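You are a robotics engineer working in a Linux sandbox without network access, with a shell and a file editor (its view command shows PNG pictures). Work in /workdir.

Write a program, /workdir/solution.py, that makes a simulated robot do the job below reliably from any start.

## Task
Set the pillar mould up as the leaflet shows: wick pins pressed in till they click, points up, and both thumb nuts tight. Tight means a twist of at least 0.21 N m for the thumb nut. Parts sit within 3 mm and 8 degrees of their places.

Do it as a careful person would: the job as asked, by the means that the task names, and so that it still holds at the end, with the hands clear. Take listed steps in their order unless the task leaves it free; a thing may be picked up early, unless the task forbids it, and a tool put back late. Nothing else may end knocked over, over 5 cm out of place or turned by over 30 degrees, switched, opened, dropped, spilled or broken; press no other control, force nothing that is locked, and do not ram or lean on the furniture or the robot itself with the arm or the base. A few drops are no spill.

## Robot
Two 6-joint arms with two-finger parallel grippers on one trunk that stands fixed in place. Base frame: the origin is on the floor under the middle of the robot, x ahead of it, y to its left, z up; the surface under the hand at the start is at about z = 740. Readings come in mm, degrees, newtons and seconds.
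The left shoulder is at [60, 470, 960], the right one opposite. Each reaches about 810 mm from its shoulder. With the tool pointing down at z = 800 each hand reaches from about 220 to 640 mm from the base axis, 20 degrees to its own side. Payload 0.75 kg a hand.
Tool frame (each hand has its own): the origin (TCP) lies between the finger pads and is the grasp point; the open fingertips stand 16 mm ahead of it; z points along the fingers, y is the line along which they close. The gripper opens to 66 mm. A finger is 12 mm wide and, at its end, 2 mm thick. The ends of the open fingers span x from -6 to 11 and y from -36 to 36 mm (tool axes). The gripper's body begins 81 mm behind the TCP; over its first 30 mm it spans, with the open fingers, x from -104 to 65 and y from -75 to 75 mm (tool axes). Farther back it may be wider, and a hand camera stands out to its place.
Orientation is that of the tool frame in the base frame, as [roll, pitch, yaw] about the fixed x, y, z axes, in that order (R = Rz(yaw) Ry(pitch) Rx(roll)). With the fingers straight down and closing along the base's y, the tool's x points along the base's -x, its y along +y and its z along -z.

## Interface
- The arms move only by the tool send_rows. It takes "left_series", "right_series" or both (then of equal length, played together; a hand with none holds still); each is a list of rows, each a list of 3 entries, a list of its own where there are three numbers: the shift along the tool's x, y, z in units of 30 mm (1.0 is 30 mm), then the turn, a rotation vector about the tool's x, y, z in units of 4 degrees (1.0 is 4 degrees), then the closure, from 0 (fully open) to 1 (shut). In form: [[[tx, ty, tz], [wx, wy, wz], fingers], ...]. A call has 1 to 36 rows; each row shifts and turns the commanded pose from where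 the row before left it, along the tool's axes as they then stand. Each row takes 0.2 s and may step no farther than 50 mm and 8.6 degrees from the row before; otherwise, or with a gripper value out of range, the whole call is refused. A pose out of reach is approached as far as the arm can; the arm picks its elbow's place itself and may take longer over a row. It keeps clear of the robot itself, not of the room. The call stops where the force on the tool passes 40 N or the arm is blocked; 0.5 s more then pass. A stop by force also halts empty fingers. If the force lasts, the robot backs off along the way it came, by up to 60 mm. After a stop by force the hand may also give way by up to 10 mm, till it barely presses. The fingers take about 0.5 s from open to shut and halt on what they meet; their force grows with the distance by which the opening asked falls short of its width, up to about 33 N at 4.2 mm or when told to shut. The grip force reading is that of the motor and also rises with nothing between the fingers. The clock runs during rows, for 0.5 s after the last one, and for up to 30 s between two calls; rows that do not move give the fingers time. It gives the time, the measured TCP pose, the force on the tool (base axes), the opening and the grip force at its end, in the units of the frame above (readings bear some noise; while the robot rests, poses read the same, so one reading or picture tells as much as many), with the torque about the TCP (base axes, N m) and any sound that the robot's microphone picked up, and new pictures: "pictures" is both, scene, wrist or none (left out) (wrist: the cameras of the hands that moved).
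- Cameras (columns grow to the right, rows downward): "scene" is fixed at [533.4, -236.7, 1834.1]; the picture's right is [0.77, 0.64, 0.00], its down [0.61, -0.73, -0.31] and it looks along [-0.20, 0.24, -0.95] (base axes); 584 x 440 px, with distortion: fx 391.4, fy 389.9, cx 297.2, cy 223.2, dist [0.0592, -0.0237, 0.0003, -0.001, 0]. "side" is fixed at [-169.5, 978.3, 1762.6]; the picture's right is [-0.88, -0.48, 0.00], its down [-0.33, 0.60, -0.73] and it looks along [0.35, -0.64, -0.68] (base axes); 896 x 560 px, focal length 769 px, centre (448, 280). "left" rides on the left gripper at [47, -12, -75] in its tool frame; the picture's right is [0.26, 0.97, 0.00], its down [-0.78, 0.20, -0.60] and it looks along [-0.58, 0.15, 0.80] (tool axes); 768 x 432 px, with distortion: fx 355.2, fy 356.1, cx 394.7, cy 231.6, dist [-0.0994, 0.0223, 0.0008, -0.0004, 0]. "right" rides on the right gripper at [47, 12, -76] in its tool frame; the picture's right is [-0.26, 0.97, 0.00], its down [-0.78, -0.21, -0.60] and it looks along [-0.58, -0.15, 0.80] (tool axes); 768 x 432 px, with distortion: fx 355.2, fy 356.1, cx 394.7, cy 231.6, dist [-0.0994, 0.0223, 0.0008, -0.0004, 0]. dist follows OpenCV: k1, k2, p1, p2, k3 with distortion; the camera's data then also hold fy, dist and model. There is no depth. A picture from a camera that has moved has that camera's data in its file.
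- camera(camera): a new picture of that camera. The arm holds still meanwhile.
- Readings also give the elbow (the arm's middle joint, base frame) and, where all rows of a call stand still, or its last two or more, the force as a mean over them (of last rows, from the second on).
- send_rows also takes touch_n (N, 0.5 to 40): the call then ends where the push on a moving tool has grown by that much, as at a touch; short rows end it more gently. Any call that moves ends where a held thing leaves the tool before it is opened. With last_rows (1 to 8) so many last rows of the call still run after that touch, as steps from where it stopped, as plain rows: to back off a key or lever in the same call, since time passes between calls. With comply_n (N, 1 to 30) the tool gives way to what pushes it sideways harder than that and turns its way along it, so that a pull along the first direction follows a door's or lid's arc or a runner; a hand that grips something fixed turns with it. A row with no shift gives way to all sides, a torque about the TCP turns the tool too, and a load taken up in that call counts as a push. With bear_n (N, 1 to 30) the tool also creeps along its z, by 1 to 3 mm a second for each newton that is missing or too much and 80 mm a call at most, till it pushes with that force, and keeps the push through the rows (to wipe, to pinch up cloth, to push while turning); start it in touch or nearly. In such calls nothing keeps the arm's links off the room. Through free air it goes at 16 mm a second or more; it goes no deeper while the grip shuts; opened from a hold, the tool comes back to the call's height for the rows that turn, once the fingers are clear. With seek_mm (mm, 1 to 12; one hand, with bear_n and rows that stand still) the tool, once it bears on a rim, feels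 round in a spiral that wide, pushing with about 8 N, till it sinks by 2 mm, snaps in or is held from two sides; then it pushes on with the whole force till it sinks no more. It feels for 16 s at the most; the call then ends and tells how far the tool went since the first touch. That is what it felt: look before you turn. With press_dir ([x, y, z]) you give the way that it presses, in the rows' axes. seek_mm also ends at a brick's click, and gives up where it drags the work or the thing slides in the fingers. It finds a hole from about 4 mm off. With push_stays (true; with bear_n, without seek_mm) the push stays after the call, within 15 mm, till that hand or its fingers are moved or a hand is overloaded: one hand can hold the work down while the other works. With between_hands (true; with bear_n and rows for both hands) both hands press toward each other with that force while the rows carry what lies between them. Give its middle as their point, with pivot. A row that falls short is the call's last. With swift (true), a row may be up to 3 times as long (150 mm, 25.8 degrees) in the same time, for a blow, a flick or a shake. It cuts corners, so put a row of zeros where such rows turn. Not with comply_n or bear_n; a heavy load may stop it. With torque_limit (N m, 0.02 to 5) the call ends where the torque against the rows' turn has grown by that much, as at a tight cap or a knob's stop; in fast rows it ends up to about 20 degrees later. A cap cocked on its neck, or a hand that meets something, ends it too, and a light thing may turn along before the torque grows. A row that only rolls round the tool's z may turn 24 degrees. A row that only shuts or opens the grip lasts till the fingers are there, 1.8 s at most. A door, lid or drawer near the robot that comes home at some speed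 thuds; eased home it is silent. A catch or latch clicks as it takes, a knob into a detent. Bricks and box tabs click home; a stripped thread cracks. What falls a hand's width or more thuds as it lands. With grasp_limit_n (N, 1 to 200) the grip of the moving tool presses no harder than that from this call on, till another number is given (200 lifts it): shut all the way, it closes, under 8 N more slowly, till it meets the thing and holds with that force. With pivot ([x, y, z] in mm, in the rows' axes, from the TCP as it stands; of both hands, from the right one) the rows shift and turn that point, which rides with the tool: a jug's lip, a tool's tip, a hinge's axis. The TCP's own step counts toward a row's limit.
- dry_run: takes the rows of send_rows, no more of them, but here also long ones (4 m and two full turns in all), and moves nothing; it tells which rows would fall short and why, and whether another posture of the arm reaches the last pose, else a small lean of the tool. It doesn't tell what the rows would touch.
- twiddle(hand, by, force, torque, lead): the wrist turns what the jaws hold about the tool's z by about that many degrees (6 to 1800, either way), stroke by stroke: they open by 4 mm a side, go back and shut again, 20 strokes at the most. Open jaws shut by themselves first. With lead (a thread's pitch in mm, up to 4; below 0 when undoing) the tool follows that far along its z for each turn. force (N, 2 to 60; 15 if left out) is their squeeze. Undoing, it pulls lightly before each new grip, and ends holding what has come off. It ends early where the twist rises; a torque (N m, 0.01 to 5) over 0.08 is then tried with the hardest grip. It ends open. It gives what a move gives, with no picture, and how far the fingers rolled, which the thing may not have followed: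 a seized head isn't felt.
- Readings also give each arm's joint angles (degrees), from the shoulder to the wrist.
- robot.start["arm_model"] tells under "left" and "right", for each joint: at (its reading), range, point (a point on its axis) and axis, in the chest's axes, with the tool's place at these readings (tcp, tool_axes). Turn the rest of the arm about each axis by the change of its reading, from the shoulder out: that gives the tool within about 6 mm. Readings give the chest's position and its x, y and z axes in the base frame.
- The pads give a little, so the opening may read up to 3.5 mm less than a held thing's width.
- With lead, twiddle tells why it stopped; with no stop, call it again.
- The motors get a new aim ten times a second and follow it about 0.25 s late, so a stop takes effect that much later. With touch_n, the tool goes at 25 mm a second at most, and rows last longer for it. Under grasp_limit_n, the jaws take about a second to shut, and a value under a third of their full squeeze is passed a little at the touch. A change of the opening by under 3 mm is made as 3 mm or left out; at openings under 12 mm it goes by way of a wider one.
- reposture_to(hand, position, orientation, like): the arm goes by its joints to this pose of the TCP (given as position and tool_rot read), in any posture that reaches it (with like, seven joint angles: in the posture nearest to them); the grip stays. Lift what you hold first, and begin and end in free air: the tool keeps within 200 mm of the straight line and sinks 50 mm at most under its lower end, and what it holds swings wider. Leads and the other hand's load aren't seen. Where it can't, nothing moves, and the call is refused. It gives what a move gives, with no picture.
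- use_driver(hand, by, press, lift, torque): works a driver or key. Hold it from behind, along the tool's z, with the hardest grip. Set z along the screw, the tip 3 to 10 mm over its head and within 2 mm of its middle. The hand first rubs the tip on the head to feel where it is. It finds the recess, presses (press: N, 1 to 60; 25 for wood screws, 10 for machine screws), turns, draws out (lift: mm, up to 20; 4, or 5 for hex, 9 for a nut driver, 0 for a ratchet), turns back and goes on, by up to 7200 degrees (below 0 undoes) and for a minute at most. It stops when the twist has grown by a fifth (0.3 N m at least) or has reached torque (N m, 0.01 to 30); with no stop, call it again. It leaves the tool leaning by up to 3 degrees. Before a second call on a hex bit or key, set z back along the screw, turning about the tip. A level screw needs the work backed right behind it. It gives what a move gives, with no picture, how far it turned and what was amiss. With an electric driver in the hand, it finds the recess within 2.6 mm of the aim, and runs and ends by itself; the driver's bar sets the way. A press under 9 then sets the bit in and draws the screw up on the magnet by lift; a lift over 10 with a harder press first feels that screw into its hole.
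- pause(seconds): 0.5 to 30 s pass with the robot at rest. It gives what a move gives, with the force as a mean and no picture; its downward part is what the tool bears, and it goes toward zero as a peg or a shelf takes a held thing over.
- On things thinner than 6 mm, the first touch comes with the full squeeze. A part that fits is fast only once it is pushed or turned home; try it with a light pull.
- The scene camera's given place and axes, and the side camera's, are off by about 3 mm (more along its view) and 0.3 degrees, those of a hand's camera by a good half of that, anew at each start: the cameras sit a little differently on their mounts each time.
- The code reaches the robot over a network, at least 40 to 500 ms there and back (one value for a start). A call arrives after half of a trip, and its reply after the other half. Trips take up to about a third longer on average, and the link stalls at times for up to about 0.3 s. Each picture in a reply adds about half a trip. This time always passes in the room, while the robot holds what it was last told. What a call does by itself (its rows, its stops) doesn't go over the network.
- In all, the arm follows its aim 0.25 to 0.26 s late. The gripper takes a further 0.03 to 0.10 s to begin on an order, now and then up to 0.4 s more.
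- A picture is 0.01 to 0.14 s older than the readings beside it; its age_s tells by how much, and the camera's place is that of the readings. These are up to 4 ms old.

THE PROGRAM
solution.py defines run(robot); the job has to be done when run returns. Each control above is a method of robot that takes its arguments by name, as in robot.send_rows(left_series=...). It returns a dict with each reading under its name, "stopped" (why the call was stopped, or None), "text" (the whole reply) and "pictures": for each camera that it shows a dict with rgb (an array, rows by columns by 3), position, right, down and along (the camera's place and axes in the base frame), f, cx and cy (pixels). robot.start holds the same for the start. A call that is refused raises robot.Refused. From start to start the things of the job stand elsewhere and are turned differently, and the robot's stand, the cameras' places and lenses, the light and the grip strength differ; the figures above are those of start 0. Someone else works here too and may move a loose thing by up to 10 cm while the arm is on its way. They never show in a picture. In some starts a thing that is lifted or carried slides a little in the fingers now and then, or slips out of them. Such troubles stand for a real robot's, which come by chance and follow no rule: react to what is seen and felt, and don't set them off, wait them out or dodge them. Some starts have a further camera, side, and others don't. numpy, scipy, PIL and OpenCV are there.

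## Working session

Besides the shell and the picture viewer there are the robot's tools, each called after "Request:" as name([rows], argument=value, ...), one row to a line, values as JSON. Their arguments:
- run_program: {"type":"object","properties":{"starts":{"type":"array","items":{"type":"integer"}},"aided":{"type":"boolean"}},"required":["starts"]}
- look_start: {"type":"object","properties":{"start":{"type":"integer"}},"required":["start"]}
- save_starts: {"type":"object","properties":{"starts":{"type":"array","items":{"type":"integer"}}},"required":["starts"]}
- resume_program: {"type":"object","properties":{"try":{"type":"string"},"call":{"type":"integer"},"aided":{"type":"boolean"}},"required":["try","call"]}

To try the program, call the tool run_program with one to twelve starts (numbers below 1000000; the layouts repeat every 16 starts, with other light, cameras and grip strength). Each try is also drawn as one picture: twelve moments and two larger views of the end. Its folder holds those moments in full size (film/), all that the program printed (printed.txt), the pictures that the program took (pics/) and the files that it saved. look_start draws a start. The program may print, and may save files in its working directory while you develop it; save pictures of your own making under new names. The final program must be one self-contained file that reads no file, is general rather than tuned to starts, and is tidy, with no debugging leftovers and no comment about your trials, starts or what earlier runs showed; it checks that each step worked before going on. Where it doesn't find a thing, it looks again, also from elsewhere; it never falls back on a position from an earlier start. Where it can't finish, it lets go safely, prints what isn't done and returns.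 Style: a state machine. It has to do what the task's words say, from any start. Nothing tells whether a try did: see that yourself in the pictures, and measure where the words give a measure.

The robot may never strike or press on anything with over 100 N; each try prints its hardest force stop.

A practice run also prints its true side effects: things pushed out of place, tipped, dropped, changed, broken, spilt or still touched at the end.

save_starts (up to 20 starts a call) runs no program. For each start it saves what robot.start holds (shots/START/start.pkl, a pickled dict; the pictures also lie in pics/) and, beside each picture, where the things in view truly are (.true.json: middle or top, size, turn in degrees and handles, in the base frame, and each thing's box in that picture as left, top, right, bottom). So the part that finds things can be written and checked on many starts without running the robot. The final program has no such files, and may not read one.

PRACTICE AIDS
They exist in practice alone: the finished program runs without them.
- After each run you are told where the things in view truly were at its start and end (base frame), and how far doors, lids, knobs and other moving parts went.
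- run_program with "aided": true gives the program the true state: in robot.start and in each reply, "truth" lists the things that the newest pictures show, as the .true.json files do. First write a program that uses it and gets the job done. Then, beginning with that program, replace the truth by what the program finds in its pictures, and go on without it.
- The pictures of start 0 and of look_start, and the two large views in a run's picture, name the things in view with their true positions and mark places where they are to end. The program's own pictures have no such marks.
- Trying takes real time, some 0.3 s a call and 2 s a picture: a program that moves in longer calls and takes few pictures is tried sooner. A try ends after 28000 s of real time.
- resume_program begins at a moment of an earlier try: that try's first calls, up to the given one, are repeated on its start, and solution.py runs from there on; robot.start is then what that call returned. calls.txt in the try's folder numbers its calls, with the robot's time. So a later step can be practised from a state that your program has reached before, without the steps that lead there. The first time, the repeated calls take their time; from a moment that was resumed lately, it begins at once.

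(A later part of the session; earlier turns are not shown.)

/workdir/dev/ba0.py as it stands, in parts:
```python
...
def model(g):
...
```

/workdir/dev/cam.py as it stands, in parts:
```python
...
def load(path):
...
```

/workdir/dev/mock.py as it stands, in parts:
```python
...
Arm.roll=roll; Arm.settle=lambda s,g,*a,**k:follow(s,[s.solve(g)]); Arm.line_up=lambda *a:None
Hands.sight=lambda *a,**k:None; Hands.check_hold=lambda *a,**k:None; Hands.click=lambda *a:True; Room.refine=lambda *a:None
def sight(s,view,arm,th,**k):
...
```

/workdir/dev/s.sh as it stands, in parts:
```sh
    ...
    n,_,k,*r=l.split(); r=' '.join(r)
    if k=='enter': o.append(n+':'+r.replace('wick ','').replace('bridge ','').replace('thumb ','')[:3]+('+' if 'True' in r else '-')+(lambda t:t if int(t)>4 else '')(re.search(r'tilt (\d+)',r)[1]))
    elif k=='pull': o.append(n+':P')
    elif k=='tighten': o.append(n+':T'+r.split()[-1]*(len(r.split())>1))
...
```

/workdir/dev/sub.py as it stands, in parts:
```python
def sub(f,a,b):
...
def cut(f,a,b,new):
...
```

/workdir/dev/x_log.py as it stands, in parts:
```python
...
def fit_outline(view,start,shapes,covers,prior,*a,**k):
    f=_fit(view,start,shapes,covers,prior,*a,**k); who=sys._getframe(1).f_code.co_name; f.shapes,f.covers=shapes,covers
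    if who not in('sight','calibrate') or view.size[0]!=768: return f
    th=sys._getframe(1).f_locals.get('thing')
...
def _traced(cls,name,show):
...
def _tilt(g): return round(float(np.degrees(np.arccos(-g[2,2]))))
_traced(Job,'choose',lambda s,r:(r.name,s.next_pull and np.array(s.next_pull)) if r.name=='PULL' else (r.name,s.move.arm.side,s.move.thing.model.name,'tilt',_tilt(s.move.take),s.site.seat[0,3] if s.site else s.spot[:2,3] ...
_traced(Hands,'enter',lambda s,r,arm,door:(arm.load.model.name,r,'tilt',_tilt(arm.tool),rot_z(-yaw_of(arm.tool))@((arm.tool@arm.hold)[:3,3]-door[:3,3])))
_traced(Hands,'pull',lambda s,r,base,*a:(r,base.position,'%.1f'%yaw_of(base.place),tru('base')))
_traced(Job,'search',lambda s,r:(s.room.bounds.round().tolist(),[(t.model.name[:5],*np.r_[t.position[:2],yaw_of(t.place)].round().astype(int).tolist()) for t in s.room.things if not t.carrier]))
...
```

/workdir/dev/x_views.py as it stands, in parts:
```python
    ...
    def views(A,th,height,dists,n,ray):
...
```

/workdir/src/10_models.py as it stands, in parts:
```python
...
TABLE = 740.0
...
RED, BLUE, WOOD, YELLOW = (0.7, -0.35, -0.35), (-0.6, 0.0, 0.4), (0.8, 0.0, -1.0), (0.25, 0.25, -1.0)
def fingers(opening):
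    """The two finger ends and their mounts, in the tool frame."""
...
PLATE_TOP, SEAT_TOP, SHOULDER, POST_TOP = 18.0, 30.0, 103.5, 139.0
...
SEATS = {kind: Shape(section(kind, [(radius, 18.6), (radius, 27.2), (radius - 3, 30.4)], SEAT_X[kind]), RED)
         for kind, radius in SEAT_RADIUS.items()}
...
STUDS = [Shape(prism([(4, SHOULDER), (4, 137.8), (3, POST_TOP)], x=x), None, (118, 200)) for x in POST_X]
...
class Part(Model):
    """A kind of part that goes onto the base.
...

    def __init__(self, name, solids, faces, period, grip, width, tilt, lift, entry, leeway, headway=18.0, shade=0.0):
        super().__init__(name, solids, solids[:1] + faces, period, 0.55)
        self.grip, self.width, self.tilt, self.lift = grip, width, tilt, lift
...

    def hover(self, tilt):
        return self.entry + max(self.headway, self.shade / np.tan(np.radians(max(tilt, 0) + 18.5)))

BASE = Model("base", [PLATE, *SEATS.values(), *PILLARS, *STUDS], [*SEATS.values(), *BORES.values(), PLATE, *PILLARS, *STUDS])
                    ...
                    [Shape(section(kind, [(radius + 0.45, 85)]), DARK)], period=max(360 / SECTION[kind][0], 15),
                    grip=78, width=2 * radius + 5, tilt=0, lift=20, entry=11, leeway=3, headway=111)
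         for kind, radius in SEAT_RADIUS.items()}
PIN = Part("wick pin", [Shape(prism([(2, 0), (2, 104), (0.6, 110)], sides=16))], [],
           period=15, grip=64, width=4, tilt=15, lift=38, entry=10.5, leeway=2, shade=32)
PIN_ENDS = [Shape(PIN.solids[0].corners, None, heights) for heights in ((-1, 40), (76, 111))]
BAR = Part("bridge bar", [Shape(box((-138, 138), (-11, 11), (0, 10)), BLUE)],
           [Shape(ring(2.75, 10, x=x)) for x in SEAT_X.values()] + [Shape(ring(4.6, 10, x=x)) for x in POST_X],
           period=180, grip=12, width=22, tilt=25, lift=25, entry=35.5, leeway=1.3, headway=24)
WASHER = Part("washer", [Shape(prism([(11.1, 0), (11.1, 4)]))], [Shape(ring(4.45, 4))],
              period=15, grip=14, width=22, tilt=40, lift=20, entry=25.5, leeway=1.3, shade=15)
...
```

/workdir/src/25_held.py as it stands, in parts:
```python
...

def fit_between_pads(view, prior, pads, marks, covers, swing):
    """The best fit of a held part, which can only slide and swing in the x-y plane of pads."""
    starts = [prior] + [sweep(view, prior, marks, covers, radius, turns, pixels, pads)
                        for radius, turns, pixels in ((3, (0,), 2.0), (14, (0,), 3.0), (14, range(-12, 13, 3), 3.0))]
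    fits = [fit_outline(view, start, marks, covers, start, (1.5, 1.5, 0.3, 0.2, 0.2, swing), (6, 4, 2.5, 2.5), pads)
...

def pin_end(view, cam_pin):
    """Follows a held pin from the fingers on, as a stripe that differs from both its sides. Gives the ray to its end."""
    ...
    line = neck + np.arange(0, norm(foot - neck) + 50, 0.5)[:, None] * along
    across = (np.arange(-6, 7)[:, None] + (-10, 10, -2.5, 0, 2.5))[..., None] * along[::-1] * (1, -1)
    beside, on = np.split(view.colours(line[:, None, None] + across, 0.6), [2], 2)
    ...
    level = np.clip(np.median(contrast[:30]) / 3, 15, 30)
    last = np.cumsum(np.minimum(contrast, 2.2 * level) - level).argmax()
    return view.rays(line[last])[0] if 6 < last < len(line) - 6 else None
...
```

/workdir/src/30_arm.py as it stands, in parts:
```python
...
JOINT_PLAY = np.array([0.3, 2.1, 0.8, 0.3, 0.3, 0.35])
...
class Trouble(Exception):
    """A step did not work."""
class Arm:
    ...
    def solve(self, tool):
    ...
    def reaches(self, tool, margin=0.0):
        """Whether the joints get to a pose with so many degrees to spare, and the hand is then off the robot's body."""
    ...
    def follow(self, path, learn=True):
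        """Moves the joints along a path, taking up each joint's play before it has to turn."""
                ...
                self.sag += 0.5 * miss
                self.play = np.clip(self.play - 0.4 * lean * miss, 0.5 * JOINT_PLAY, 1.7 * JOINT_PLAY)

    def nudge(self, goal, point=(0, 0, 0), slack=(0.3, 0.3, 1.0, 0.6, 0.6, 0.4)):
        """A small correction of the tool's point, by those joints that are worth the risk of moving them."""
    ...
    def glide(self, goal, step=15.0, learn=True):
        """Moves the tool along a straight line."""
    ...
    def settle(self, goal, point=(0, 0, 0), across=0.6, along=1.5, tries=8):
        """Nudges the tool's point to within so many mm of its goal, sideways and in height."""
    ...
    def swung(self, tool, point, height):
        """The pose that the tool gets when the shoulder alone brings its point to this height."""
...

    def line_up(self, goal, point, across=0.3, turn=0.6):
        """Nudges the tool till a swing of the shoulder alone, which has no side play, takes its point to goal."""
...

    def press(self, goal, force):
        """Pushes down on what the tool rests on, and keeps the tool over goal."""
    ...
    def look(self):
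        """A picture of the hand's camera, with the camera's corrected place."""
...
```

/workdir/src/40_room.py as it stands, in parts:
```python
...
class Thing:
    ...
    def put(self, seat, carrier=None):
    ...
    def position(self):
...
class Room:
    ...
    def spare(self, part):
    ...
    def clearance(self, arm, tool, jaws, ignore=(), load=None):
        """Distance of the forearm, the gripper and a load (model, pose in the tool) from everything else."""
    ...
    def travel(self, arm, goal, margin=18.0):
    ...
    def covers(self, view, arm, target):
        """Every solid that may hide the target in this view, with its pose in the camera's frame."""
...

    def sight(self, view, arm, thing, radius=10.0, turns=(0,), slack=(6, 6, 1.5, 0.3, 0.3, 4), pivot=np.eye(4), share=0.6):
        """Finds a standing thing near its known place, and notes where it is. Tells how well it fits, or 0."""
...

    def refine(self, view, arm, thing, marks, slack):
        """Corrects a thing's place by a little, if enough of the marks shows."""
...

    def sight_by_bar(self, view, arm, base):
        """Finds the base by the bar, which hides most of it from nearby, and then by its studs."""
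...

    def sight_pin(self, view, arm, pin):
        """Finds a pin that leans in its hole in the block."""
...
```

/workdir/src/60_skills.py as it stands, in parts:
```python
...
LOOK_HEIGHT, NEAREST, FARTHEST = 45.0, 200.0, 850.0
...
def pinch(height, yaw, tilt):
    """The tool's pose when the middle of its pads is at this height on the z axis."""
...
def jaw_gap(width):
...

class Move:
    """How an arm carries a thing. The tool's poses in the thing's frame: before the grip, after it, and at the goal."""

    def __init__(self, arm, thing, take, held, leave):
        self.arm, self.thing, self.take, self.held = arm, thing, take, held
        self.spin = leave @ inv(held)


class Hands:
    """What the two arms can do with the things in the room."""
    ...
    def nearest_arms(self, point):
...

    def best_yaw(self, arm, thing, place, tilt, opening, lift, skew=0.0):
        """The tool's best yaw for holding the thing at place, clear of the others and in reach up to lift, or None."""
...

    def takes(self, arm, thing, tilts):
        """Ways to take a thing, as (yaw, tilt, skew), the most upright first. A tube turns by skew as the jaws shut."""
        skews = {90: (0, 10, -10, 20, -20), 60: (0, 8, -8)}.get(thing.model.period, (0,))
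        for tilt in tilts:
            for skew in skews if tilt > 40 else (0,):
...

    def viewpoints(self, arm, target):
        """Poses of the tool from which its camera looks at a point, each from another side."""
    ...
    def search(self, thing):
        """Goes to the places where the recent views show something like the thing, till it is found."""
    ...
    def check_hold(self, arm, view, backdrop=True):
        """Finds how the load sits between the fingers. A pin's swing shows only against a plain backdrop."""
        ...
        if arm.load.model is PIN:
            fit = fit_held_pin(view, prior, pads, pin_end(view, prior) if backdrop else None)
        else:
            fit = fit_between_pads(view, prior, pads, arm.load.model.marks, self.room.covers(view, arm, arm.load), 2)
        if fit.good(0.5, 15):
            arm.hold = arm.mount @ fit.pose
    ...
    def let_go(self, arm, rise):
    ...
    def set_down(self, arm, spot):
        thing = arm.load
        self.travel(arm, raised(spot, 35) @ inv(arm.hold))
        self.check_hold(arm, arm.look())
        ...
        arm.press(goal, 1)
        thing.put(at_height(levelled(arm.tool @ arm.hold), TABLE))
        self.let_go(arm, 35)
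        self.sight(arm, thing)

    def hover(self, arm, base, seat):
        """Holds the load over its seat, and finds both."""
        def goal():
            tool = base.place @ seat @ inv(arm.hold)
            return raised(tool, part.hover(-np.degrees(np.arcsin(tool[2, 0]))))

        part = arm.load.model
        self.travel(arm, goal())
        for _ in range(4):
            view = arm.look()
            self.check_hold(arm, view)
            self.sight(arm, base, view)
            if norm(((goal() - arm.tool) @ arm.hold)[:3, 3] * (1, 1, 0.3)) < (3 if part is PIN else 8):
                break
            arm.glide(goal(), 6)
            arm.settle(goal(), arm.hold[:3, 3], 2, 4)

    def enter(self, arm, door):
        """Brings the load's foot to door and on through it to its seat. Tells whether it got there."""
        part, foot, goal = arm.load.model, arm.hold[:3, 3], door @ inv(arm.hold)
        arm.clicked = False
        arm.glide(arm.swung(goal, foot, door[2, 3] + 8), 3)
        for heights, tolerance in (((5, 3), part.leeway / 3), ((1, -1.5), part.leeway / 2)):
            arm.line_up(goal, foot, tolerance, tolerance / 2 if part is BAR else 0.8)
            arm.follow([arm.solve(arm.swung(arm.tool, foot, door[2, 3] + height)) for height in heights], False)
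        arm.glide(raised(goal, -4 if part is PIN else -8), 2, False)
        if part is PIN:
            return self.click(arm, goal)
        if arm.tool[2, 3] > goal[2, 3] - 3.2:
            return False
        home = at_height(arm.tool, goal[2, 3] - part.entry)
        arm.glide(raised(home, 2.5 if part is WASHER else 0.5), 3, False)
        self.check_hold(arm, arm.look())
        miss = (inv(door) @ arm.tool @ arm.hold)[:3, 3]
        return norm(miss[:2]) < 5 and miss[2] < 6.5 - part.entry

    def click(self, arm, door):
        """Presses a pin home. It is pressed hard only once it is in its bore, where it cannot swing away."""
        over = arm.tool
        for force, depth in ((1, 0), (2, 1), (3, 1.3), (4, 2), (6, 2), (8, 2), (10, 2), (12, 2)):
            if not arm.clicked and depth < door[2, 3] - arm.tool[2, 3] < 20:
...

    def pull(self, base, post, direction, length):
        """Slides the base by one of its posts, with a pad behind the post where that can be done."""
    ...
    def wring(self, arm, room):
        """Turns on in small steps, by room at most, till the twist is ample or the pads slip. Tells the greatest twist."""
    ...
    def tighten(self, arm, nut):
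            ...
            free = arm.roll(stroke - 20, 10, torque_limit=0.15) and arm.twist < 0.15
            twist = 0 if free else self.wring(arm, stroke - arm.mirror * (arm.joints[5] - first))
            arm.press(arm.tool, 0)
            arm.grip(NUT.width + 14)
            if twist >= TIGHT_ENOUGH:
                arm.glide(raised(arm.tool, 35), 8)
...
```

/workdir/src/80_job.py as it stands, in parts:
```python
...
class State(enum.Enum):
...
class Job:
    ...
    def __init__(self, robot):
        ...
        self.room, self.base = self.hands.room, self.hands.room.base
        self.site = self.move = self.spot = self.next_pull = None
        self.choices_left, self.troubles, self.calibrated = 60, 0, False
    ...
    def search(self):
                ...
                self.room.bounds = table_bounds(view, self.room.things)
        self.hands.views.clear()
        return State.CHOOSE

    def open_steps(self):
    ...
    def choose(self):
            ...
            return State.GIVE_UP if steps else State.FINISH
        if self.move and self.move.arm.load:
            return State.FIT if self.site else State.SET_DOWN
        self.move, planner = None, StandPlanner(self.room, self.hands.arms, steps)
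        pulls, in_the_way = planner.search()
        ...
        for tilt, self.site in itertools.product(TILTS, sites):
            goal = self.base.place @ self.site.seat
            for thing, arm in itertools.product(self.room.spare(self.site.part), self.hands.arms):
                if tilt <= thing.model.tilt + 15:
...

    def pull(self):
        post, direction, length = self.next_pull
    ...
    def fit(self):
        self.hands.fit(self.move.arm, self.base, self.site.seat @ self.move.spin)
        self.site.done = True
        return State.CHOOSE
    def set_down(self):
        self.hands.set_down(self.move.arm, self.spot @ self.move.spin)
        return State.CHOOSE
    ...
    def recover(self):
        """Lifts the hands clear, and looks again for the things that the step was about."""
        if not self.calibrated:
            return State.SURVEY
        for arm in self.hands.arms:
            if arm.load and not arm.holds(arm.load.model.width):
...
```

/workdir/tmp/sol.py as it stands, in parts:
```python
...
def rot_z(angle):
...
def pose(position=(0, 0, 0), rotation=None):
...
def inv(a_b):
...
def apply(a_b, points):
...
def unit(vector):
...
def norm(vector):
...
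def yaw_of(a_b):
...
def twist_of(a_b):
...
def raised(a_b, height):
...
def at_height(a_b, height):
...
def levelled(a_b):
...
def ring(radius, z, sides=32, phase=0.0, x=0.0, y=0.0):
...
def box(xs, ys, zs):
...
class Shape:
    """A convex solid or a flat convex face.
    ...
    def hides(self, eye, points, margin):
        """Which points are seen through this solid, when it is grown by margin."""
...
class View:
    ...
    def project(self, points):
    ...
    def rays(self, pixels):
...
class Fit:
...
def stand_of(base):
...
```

View /workdir/tmp/a.png

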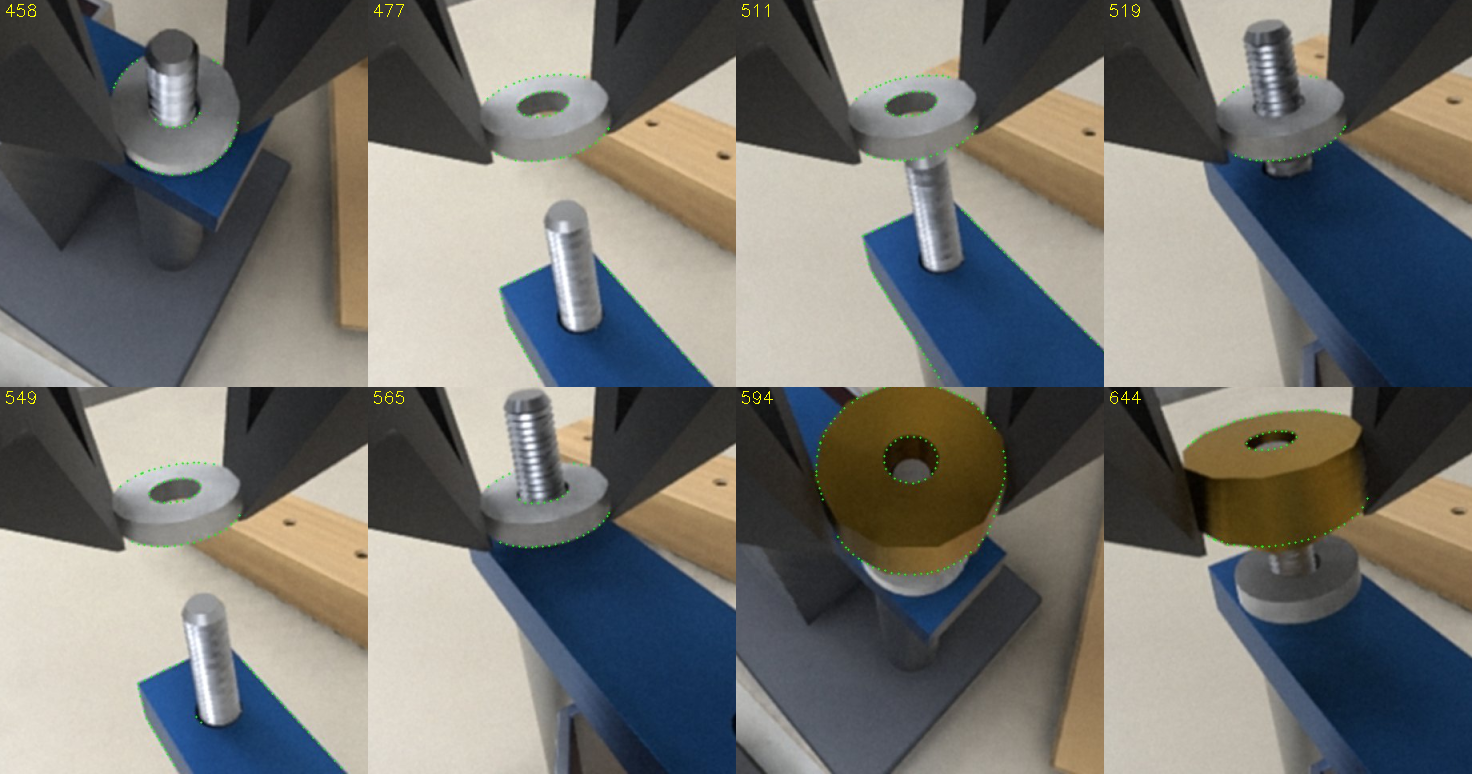

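```bash
cd /workdir/dev && cat > e1.py <<'E'
from sub import sub, cut
f='src/10_models.py'
sub(f,'lift=20, entry=11, leeway=3, headway=111)','lift=20, entry=12, leeway=3, headway=111)')
sub(f,'lift=38, entry=10.5, leeway=2, shade=32)','lift=38, entry=12, leeway=2, shade=35)')
sub(f,'''    def __init__(self, name, solids, faces, period, grip, width, tilt, lift, entry, leeway, headway=18.0, shade=0.0):
        super().__init__(name, solids, solids[:1] + faces, period, 0.55)''','''    def __init__(self, name, solids, faces, period, grip, width, tilt, lift, entry, leeway, headway=18.0, shade=0.0):
        super().__init__(name, solids, solids[:1] + faces, period, 0.55)''')
sub(f,'''BAR = Part("bridge bar", [Shape(box((-138, 138), (-11, 11), (0, 10)), BLUE)],
           [Shape(ring(2.75''','''BAR = Part("bridge bar", [Shape(box((-138, 138), (-11, 11), (0, 10)), BLUE, (9.9, 11))],
           [Shape(ring(2.75''')
f='src/25_held.py'
sub(f,'''(14, range(-12, 13, 3), 3.0))]''','''(14, turns, 3.0))]''')
sub(f,'''    starts = [prior] + [sweep(view, prior, marks, covers, radius, turns, pixels, pads)
                        for radius, turns, pixels in''','''    starts = [prior] + [sweep(view, prior, marks, covers, *grid, pads) for grid in''')
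sub(f,'def fit_between_pads(view, prior, pads, marks, covers, swing):','def fit_between_pads(view, prior, pads, marks, covers, swing, turns=range(-12, 13, 3)):')
cut(f,'def pin_end(','    across = ','''def pin_end(view, cam_pin, cam_base):
    """Follows a held pin from the fingers on, as a stripe that differs from both its sides. Gives the ray to its end."""
    neck, foot = view.project(apply(cam_pin, [(0, 0, 28), (0, 0, 0)]))
    along, base_cam = unit(foot - neck), inv(cam_base)
    line = neck + np.arange(0, norm(foot - neck) + 50, 0.5)[:, None] * along
    on_seat = np.any([seat.hides(base_cam[:3, 3], apply(base_cam, 500 * view.rays(line)), 1.5) for seat in SEATS.values()], 0)
''')
sub(f,'last = np.cumsum(np.minimum(contrast, 2.2 * level) - level).argmax()','last = np.cumsum((np.minimum(contrast, 2.2 * level) - level) * ~on_seat).argmax()')
f='src/30_arm.py'
sub(f,'self.play - 0.4 * lean * miss, 0.5 * JOINT_PLAY, 1.7','self.play - 0.2 * lean * miss, 0.6 * JOINT_PLAY, 1.7')
cut(f,'    def line_up(','    def press(','''    def line_up(self, goal, point, floor, across, turn):
        """Nudges the tool's point, above floor, till a swing of the shoulder alone takes it to goal."""
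        for _ in range(10):
            above = self.swung(goal, point, max(apply(self.tool, point)[2], floor))
            lean, twist = np.split(np.abs(twist_of(inv(above) @ self.tool)[3:]), [2])
            if norm(apply(above, point) - apply(self.tool, point)) < across and norm(lean) < 0.8 and twist < turn:
                break
            self.nudge(above, point, (across / 2, across / 2, 1, 0.5, 0.5, turn / 2))

    def swing(self, point, *heights):
        """Lowers the tool's point by the shoulder alone, which adds no side play. Tells the height that it got to."""
        self.follow([self.solve(self.swung(self.tool, point, height)) for height in heights], False)
        return apply(self.tool, point)[2]

''')
f='src/40_room.py'
cut(f,'    def sight(self, view','    def refine(','''    def sight(self, view, arm, thing, radius=10.0, turns=(0,), pivot=np.eye(4), share=0.6):
        """Finds a standing thing near its known place, and notes where it is. Tells how well it fits, or 0."""
        if thing.model is PIN:
            return self.sight_pin(view, arm, thing)
        if thing is self.base is self.bar.carrier:
            return self.sight_by_bar(view, arm, radius, turns, inv(self.bar.seat) @ pivot)
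        cam_room, known, marks = inv(view.place), thing.place, thing.model.marks
        prior = cam_room @ at_height(levelled(known), thing.foot)
        start = sweep(view, prior, marks, self.covers(view, arm, thing), radius, turns, 2.0 if radius < 15 else 3.0, pivot)
        thing.place = view.place @ start
        fit = fit_outline(view, start, marks, self.covers(view, arm, thing), start, (6, 6, 1.5, 0.3, 0.3, 4), (7, 4, 2.5, 2.5))
        thing.place = view.place @ fit.pose if fit.good(share) else known
        return fit.share * fit.good(share)

''')
cut(f,'    def sight_by_bar(','    def sight_pin(','''    def sight_by_bar(self, view, arm, radius, turns, pivot):
        """Finds the base by the bar, which hides most of it, and then more closely by its studs."""
        seat = self.bar.seat
        for how in ((radius, turns, pivot, 0.45), (3,)):
            share = self.sight(view, arm, self.bar, *how)
            self.base.place, self.bar.seat = self.bar.place @ inv(seat), seat
        self.refine(view, arm, self.base, STUDS, (0.7, 0.7, 0.2, 0.02, 0.02, 0.1))
        return share

''')
f='src/60_skills.py'
cut(f,'class Move:','class Hands:','''class Move:
    """How an arm takes a thing, with the tool's poses in the thing's frame before the grip and after it."""

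    def __init__(self, arm, thing, take, held):
        self.arm, self.thing, self.take, self.held = arm, thing, take, held


''')
cut(f,'    def best_yaw(','    def viewpoints(','''    def best_spin(self, arm, thing, place, grasp, opening, lift, margin=2.0):
        """The best turn of a grasp round the thing at place that keeps the tool clear and in reach up to lift, or None."""
        options, jaws, part = [], fingers(opening), thing.model
        for yaw in np.arange(0, 360, part.period):
            tool = place @ pose(rotation=rot_z(yaw)) @ grasp
            if arm.reaches(tool, margin) and arm.reaches(raised(tool, lift), 0.75 * margin):
                space = min(self.room.clearance(arm, raised(tool, up), jaws, [thing])
                            for up in (max(24 - part.grip, 0), lift / 2, lift))
                if space > margin - 1:
                    options.append((60 / np.clip(space, 1, 20) + (arm.solve(tool)[5] / 70) ** 2, yaw))
        return pose(rotation=rot_z(min(options)[1])) if options else None

    def takes(self, arm, thing, tilts):
        """Ways to take a thing, the most upright first. A tube turns by skew as the jaws shut."""
        part = thing.model
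        skews, yaw = {90: (0, 10, -10, 20, -20), 60: (0, 8, -8)}.get(part.period, (0,)), 30 * (part.period == 60)
        for tilt in tilts:
            for skew in skews if tilt > 40 else (0,):
                take, held = (pinch(part.grip - 8, yaw + extra, tilt) for extra in (skew, 0))
                spin = self.best_spin(arm, thing, levelled(thing.place), take, jaw_gap(part.width), LOOK_HEIGHT)
                if spin is not None:
                    yield Move(arm, thing, spin @ take, spin @ held)
                    break

    def can_land(self, move, goal, lift):
        return self.best_spin(move.arm, move.thing, goal, move.held, move.thing.model.width + 10, lift) is not None

    def landing(self, arm, goal, lift):
        """How to turn the load, as it now sits between the fingers, to bring it down to goal from lift above it."""
        return self.best_spin(arm, arm.load, goal, inv(arm.hold), arm.load.model.width + 8, lift, 0.2)

    def sight(self, arm, thing, view=None):
        if not self.room.sight(view or arm.look(), arm, thing):
            raise Trouble("the %s is not where it was" % thing.model.name)

''')
sub(f,'pin_end(view, prior) if backdrop else None)','pin_end(view, prior, inv(view.place) @ self.room.base.place) if backdrop else None)')
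sub(f,'''            fit = fit_between_pads(view, prior, pads, arm.load.model.marks, self.room.covers(view, arm, arm.load), 2)
''','''            for turns in (range(-12, 13, 3), range(-60, 61, 4)):
                fit = fit_between_pads(view, prior, pads, arm.load.model.marks, self.room.covers(view, arm, arm.load), 2, turns)
                if fit.good(0.7, 15):
                    break
''')
sub(f,'''        thing = arm.load
        self.travel(arm, raised(spot, 35)''','''        thing, spin = arm.load, self.landing(arm, spot, 35)
        if spin is None:
            raise Trouble("the %s cannot be set down there" % thing.model.name)
        spot = spot @ spin
        self.travel(arm, raised(spot, 35)''')
sub(f,'''        thing.put(at_height(levelled(arm.tool @ arm.hold), TABLE))
''','''        if thing.model is not PIN:
            thing.put(at_height(levelled(arm.tool @ arm.hold), TABLE))
''')
cut(f,'    def hover(','    def pull(','''    def hover(self, arm, base, seat):
        """Holds the load over its seat, and finds both. Gives the seat, turned to suit the arm, or None if none does."""
        part, spin, goal = arm.load.model, None, None
        for _ in range(5):
            lift, last = part.hover(-np.degrees(np.arcsin(arm.hold[0, 2]))), goal
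            if spin is None or not arm.reaches(raised(base.place @ seat @ spin, lift) @ inv(arm.hold)):
                spin = self.landing(arm, base.place @ seat, lift)
            if spin is None:
                return None
            goal = raised(base.place @ seat @ spin, lift) @ inv(arm.hold)
            if last is not None and norm(((goal - arm.tool) @ arm.hold)[:3, 3] * (1, 1, 0.5)) < (3 if part is PIN else 6):
                break
            self.travel(arm, goal)
            arm.settle(goal, arm.hold[:3, 3], 2, 3)
            view = arm.look()
            self.sight(arm, base, view)
            self.check_hold(arm, view)
        return seat @ spin

    def draw_near(self, arm, base, seat):
        """Lowers the load from a high hover, and looks again. Tells whether it has kept its place between the fingers."""
        hold = arm.hold
        arm.glide(raised(base.place @ seat, arm.load.model.entry + 16) @ inv(hold), 6)
        view = arm.look()
        self.check_hold(arm, view, backdrop=False)
        self.room.refine(view, arm, base, BASE.marks, (0.7, 0.7, 0.3, 0.05, 0.05, 0.2))
        if norm(arm.hold[:3, 3] - hold[:3, 3]) < 1.5:
            arm.hold = hold
        return arm.hold is hold

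    def probe(self, arm, door):
        """Lowers the load's foot gently through door. Tells how far it got below it."""
        part, foot, goal, level = arm.load.model, arm.hold[:3, 3], door @ inv(arm.hold), door[2, 3]
        arm.clicked = False
        arm.glide(arm.swung(goal, foot, level + 9), 3)
        for floor, across, heights in ((6, part.leeway / 3, [4.5]), (3, part.leeway / 2, [0.5, -3])):
            arm.line_up(goal, foot, level + floor, across, across / 2 if part is BAR else 0.8)
            depth = level - arm.swing(foot, *(level + height for height in heights))
        return depth if depth > 3 else level - arm.swing(foot, level - 5, level - 7)

    def sink(self, arm, door):
        """Lowers the load from door to its seat, and looks whether it is there."""
        part = arm.load.model
        home = at_height(arm.tool, (door @ inv(arm.hold))[2, 3] - part.entry)
        arm.glide(raised(home, 2 if part is WASHER else 0), 3, False)
        self.check_hold(arm, arm.look())
        miss = (inv(door) @ arm.tool @ arm.hold)[:3, 3]
        return norm(miss[:2]) < 6 and miss[2] + part.entry < (13 if part is WASHER else 6.5)

    def click(self, arm, door):
        """Presses a pin home. It is pressed hard only once it is in its bore, where it cannot swing away."""
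        goal = door @ inv(arm.hold)
        for force, depth in ((1, 0.8), (2, 2), (3, 2.8), (4, 3.5), (6, 3.5), (8, 3.5), (10, 3.5), (12, 3.5)):
            if not arm.clicked and depth < goal[2, 3] - arm.tool[2, 3] < 21:
                arm.press(goal, force)
        return arm.clicked

    def fit(self, arm, base, site):
        """Sets the load on its site on the base, and tells whether it went on.

        The camera judges distance worst, so the height at which a miss comes to rest corrects the aim along its ray.
        """
        part, rests = arm.load.model, []
        for offset in ((0, 0), (0, 0), (0, 0), (1, 0), (-1, 0), (0, 0), (0, 1), (0, -1)):
            seat = self.hover(arm, base, site)
            if seat is None:
                return False
            ray = (arm.tool @ arm.mount - raised(base.place @ seat, part.entry))[:3, 3]
            if part.hover(0) > 100 and not self.draw_near(arm, base, seat) and part is PIN:
                continue
            rise = np.clip(max(rests[-3:], default=0), -1, 1.5) * (part is not BAR)
            door = pose(rot_z(yaw_of(arm.tool)) @ (*offset, 0) * part.leeway + ray / ray[2] * rise) @ raised(base.place @ seat, part.entry)
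            depth = self.probe(arm, door)
            if self.click(arm, door) if part is PIN else depth > 2.8 and self.sink(arm, door):
                arm.load.put(seat, base)
                self.let_go(arm, max(POST_TOP - seat[2, 3] - part.grip + 25, 30))
                return True
            rests.append(rise - depth)
            arm.glide(at_height(arm.tool @ arm.hold, door[2, 3] + 20) @ inv(arm.hold), 5)
        return False

''')
sub(f,'''            twist = 0 if free else self.wring(arm, stroke - arm.mirror * (arm.joints[5] - first))
            arm.press(arm.tool, 0)
            arm.grip''','''            twist = 0 if free else self.wring(arm, stroke - arm.mirror * (arm.joints[5] - first))
            if free:
                arm.press(arm.tool, 0)
            arm.grip''')
f='src/80_job.py'
sub(f,'''        if self.move and self.move.arm.load:
            return State.FIT if self.site else State.SET_DOWN
''','''        if self.move and self.move.arm.load:
            return State.FIT if self.site else self.put_aside()
''')
cut(f,'''            goal = self.base.place @ self.site.seat
''','''    def pull(self):''','''            part, goal = self.site.part, self.base.place @ self.site.seat
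            for thing, arm in itertools.product(self.room.spare(part), self.hands.arms):
                for self.move in self.hands.takes(arm, thing, [tilt] * (tilt <= part.tilt + 15)):
                    if self.hands.can_land(self.move, goal, part.hover(tilt)):
                        return State.PICK
        return self.relay([thing for site in sites for thing in self.room.spare(site.part) if thing.model is not PIN], track)

    def find_spot(self, thing, moves, track):
        """Chooses a move and a spot for setting the thing down: off the base's track, and handy for the arm that is to fit it."""
        part = thing.model
        site = next(site for step in self.steps for site in step if site.part is part and not site.done)
        fitter = self.hands.nearest_arms(spots(track[-1:], [site.seat[:2, 3]])[0, 0])[0]
        floor = FloorMap(self.room, [other for other in self.room.things if not other.carrier and other is not thing])
        stands = box(np.arange(200, 700, 20), np.arange(-600, 601, 20), np.arange(0, part.period, 15 if part is not BAR else 30))
        outline = spots(stands, part.cloud[::len(part.cloud) // 24, :2])
        space = np.min([floor(outline).min(1)] + [beside_base(stand[None], outline).min(1) for stand in track], axis=0)
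        score = np.minimum(space, 60) - np.linalg.norm(stands[:, :2] - thing.position[:2], axis=1) / 15
        usable = (space > 18) & within_reach(fitter, stands[:, :2], TABLE + 130, spare=15)
        for stand, move in itertools.product(stands[usable][np.argsort(-score[usable])][:300], moves):
            spot = stand_pose(stand)
            if self.hands.can_land(move, spot, 35) and any(self.hands.takes(fitter, thing, [0], spot)):
                self.site, self.move, self.spot = None, move, spot
                return True
        return False

    def relay(self, things, track):
        for thing in things:
            moves = [move for arm in self.hands.nearest_arms(thing.position)
                     for move in itertools.islice(self.hands.takes(arm, thing, (0, 10, 20, 30, 40, 50, 60, 65, 70)), 4)]
            if self.find_spot(thing, moves, track):
                return State.PICK
        raise Trouble("no way to go on was found")

    def put_aside(self):
        """Plans to set the load down, so that it can be taken afresh. A pin goes back into its hole."""
        arm, thing = self.move.arm, self.move.thing
        if thing.model is PIN:
            self.site, self.spot = None, levelled(thing.place)
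        elif not self.find_spot(thing, [Move(arm, thing, None, inv(arm.hold))], stand_of(self.base)):
            raise Trouble("there is no room for the %s" % thing.model.name)
        return State.SET_DOWN

''')
sub(f,'''        self.hands.fit(self.move.arm, self.base, self.site.seat @ self.move.spin)
''','''        if not self.hands.fit(self.move.arm, self.base, self.site.seat):
            return self.put_aside()
''')
sub(f,'self.spot @ self.move.spin','self.spot')
sub(f,'''            return State.SURVEY
        for arm''','''            return State.SURVEY
        for arm''')
sub(f,'''        if not self.calibrated:
''','''        self.hands.views.clear()
        if not self.calibrated:
''')
f='src/60_skills.py'
sub(f,'''    def takes(self, arm, thing, tilts):
        """Ways to take a thing, the most upright first. A tube turns by skew as the jaws shut."""
        part = thing.model
''','''    def takes(self, arm, thing, tilts, place=None):
        """Ways to take a thing from a place, the most upright first. A tube turns by skew as the jaws shut."""
        part, place = thing.model, levelled(thing.place) if place is None else place
''')
sub(f,'spin = self.best_spin(arm, thing, levelled(thing.place), take,','spin = self.best_spin(arm, thing, place, take,')
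f='dev/x_log.py'
cut(f,"_traced(Hands,'enter'","_traced(Hands,'pull'","""def _miss(arm,door): return rot_z(-yaw_of(arm.tool))@((arm.tool@arm.hold)[:3,3]-door[:3,3])
_traced(Hands,'probe',lambda s,r,arm,door:(arm.load.model.name,'tilt',_tilt(arm.tool),_miss(arm,door)))
_traced(Hands,'sink',lambda s,r,arm,door:(r,_miss(arm,door)))
_traced(Hands,'click',lambda s,r,arm,door:(r,_miss(arm,door)))
_traced(Hands,'fit',lambda s,r,*a:(r,))
_traced(Hands,'set_down',lambda s,r,*a:())
""")
sub(f,"if who not in('sight','calibrate')","if who not in('sight','calibrate','refine','sight_pin')")
cut('dev/s.sh',"    if k=='enter'","    elif k=='pull'","""    if k=='probe':
        m=r.replace('wick ','').replace('bridge ','').replace('thumb ','')[:3]+(lambda t:t if int(t)>4 else '')(re.search(r'tilt (\\d+)',r)[1])
        if o and o[-1][-1]=='.': o[-1]+='.'
        else: o.append(n+':'+m+'.')
    elif k=='fit': o[-1]=o[-1][:-1].replace('.','-')+('' if 'True' in r else ' NOFIT@'+n)
""")
sub('dev/mock.py','Room.refine=lambda *a:None','Room.refine=lambda *a:None; Hands.probe=lambda s,a,d:a.settle(d@inv(a.hold)) or 5')
E
python3 e1.py && ./m.sh 0 15
```

```text
0 20s pins tubes P-122/-60/30 P-122/-105/180 Rbar0 Rwas0 Rwas15 Rnut0 Rnut15 T T OK [345.   9. 129.]
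2 17s P-122/-15/75 P-122/30/45 pins Lsqu0 Lrou0 Lhex5 P122/-15/165 Rbar0 Rwas0 Rwas25 Rnut0 Rnut25 T T OK [376. -33. -92.]
4 5s P122/-45/75 P-122/-120/120 pins Lrou0 Lhex0 
   !!choose: no way to go on was found 
6 29s Lrou10>600,400 P-122/15/120 P-122/0/225 Lpin0 Lpin0 Lpin5 Lsqu0 Lrou0 Lhex15 P122/-30/195 P122/0/240 Rbar0 Rwas0 Rwas0 Rnut0 Rnut0 T T OK [ 425. -212.  -90.]
8 25s Lhex0>500,460 P-122/0/195 pins tubes P122/-75/225 P122/0/45 Rbar0 Rwas0 Rwas30 Rnut0 Rnut30 T T OK [347.   1. -95.]
10 32s P-122/15/135 P122/-75/120 pins Lsqu0 Lrou0 Lhex30>360,380 Lhex0 P122/45/180 P-122/120/135 Rbar0 Rwas0 Rwas15 Rnut0 Rnut15 T T OK [350. -46. -89.]
12 50s Lsqu0>400,360 P122/-120/225 P122/-75/135 P122/0/225 P122/60/210 pins tubes Rbar10>400,40 Lbar0 Rwas10>400,40 Lwas0 Rwas10>400,40 Lwas0 Rnut10>400,40 Lnut0 Rnut10>400,40 Lnut0 T T OK [509. 396. 123.]
14 12s P122/-15/75 P122/0/195 pins Lhex0 Lsqu5 Lrou20>460,100 Lrou0 P-122/0/240 Rbar0 Rwas0 Rwas0 Rnut0 Rnut0 T T OK [ 346. -143.   96.]
1 29s Lsqu0>520,400 P122/90/165 P122/15/120 Lpin5 Lpin10 Lpin10 Lsqu0 Lrou0 Lhex30>540,400 Lhex0 P-122/0/210 P-122/-30/210 Rbar0 Rwas0 Rwas0 Rnut0 Rnut0 T T OK [ 421. -221.   75.]
3 51s P-122/-45/45 P122/105/105 pins tubes P122/75/75 P-122/30/30 P-122/60/135 P122/105/120 Rbar10 Rwas0 Rwas35 Rnut0 Rnut35 T T OK [363.  28. 101.]
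5 24s Lrou0>580,440 P122/-90/45 P122/-90/225 P-122/-60/60 P122/-15/120 pins Lrou0 Lhex0 Lsqu40>600,440 Lsqu0 P-122/-45/195 Rbar15 Rwas0 Rwas45 Rnut0 Rnut45 T T OK [403.  30.  85.]
7 39s Lsqu0>480,120 P122/-60/45 P-122/-75/135 P122/-120/150 P122/30/15 P-122/30/75 P-122/-15/90 pins Lsqu0 Lrou0 Lhex15 P122/0/165 Rbar0 Rwas0 Rwas0 Rnut0 Rnut0 T T OK [ 294. -127.  -87.]
9 10s pins tubes P122/15/210 Rbar0 Rwas0 Rwas30 Rnut0 Rnut30 T T OK [326.  23. -87.]
11 15s P-122/30/195 Lpin0 Lpin5 Lpin10 tubes P122/30/240 P-122/105/180 Rbar0 Rwas0 Rwas0 Rnut0 Rnut0 T T OK [362. -83. -53.]
13 18s P122/-75/90 P-122/-105/195 pins Lrou0 Lhex0 Lsqu15 P-122/60/150 P122/120/75 P122/60/30 P-122/0/195 Rbar0 Rwas0 Rwas0 Rnut0 Rnut0 T T OK [ 361. -163.   84.]
15 9s P-122/-15/30 pins Lsqu0 Lhex5 Lrou20>600,360 Lrou0 P122/-30/240 Rbar0 Rwas0 Rwas0 Rnut0 Rnut0 T T OK [ 302. -107.  -92.]
```

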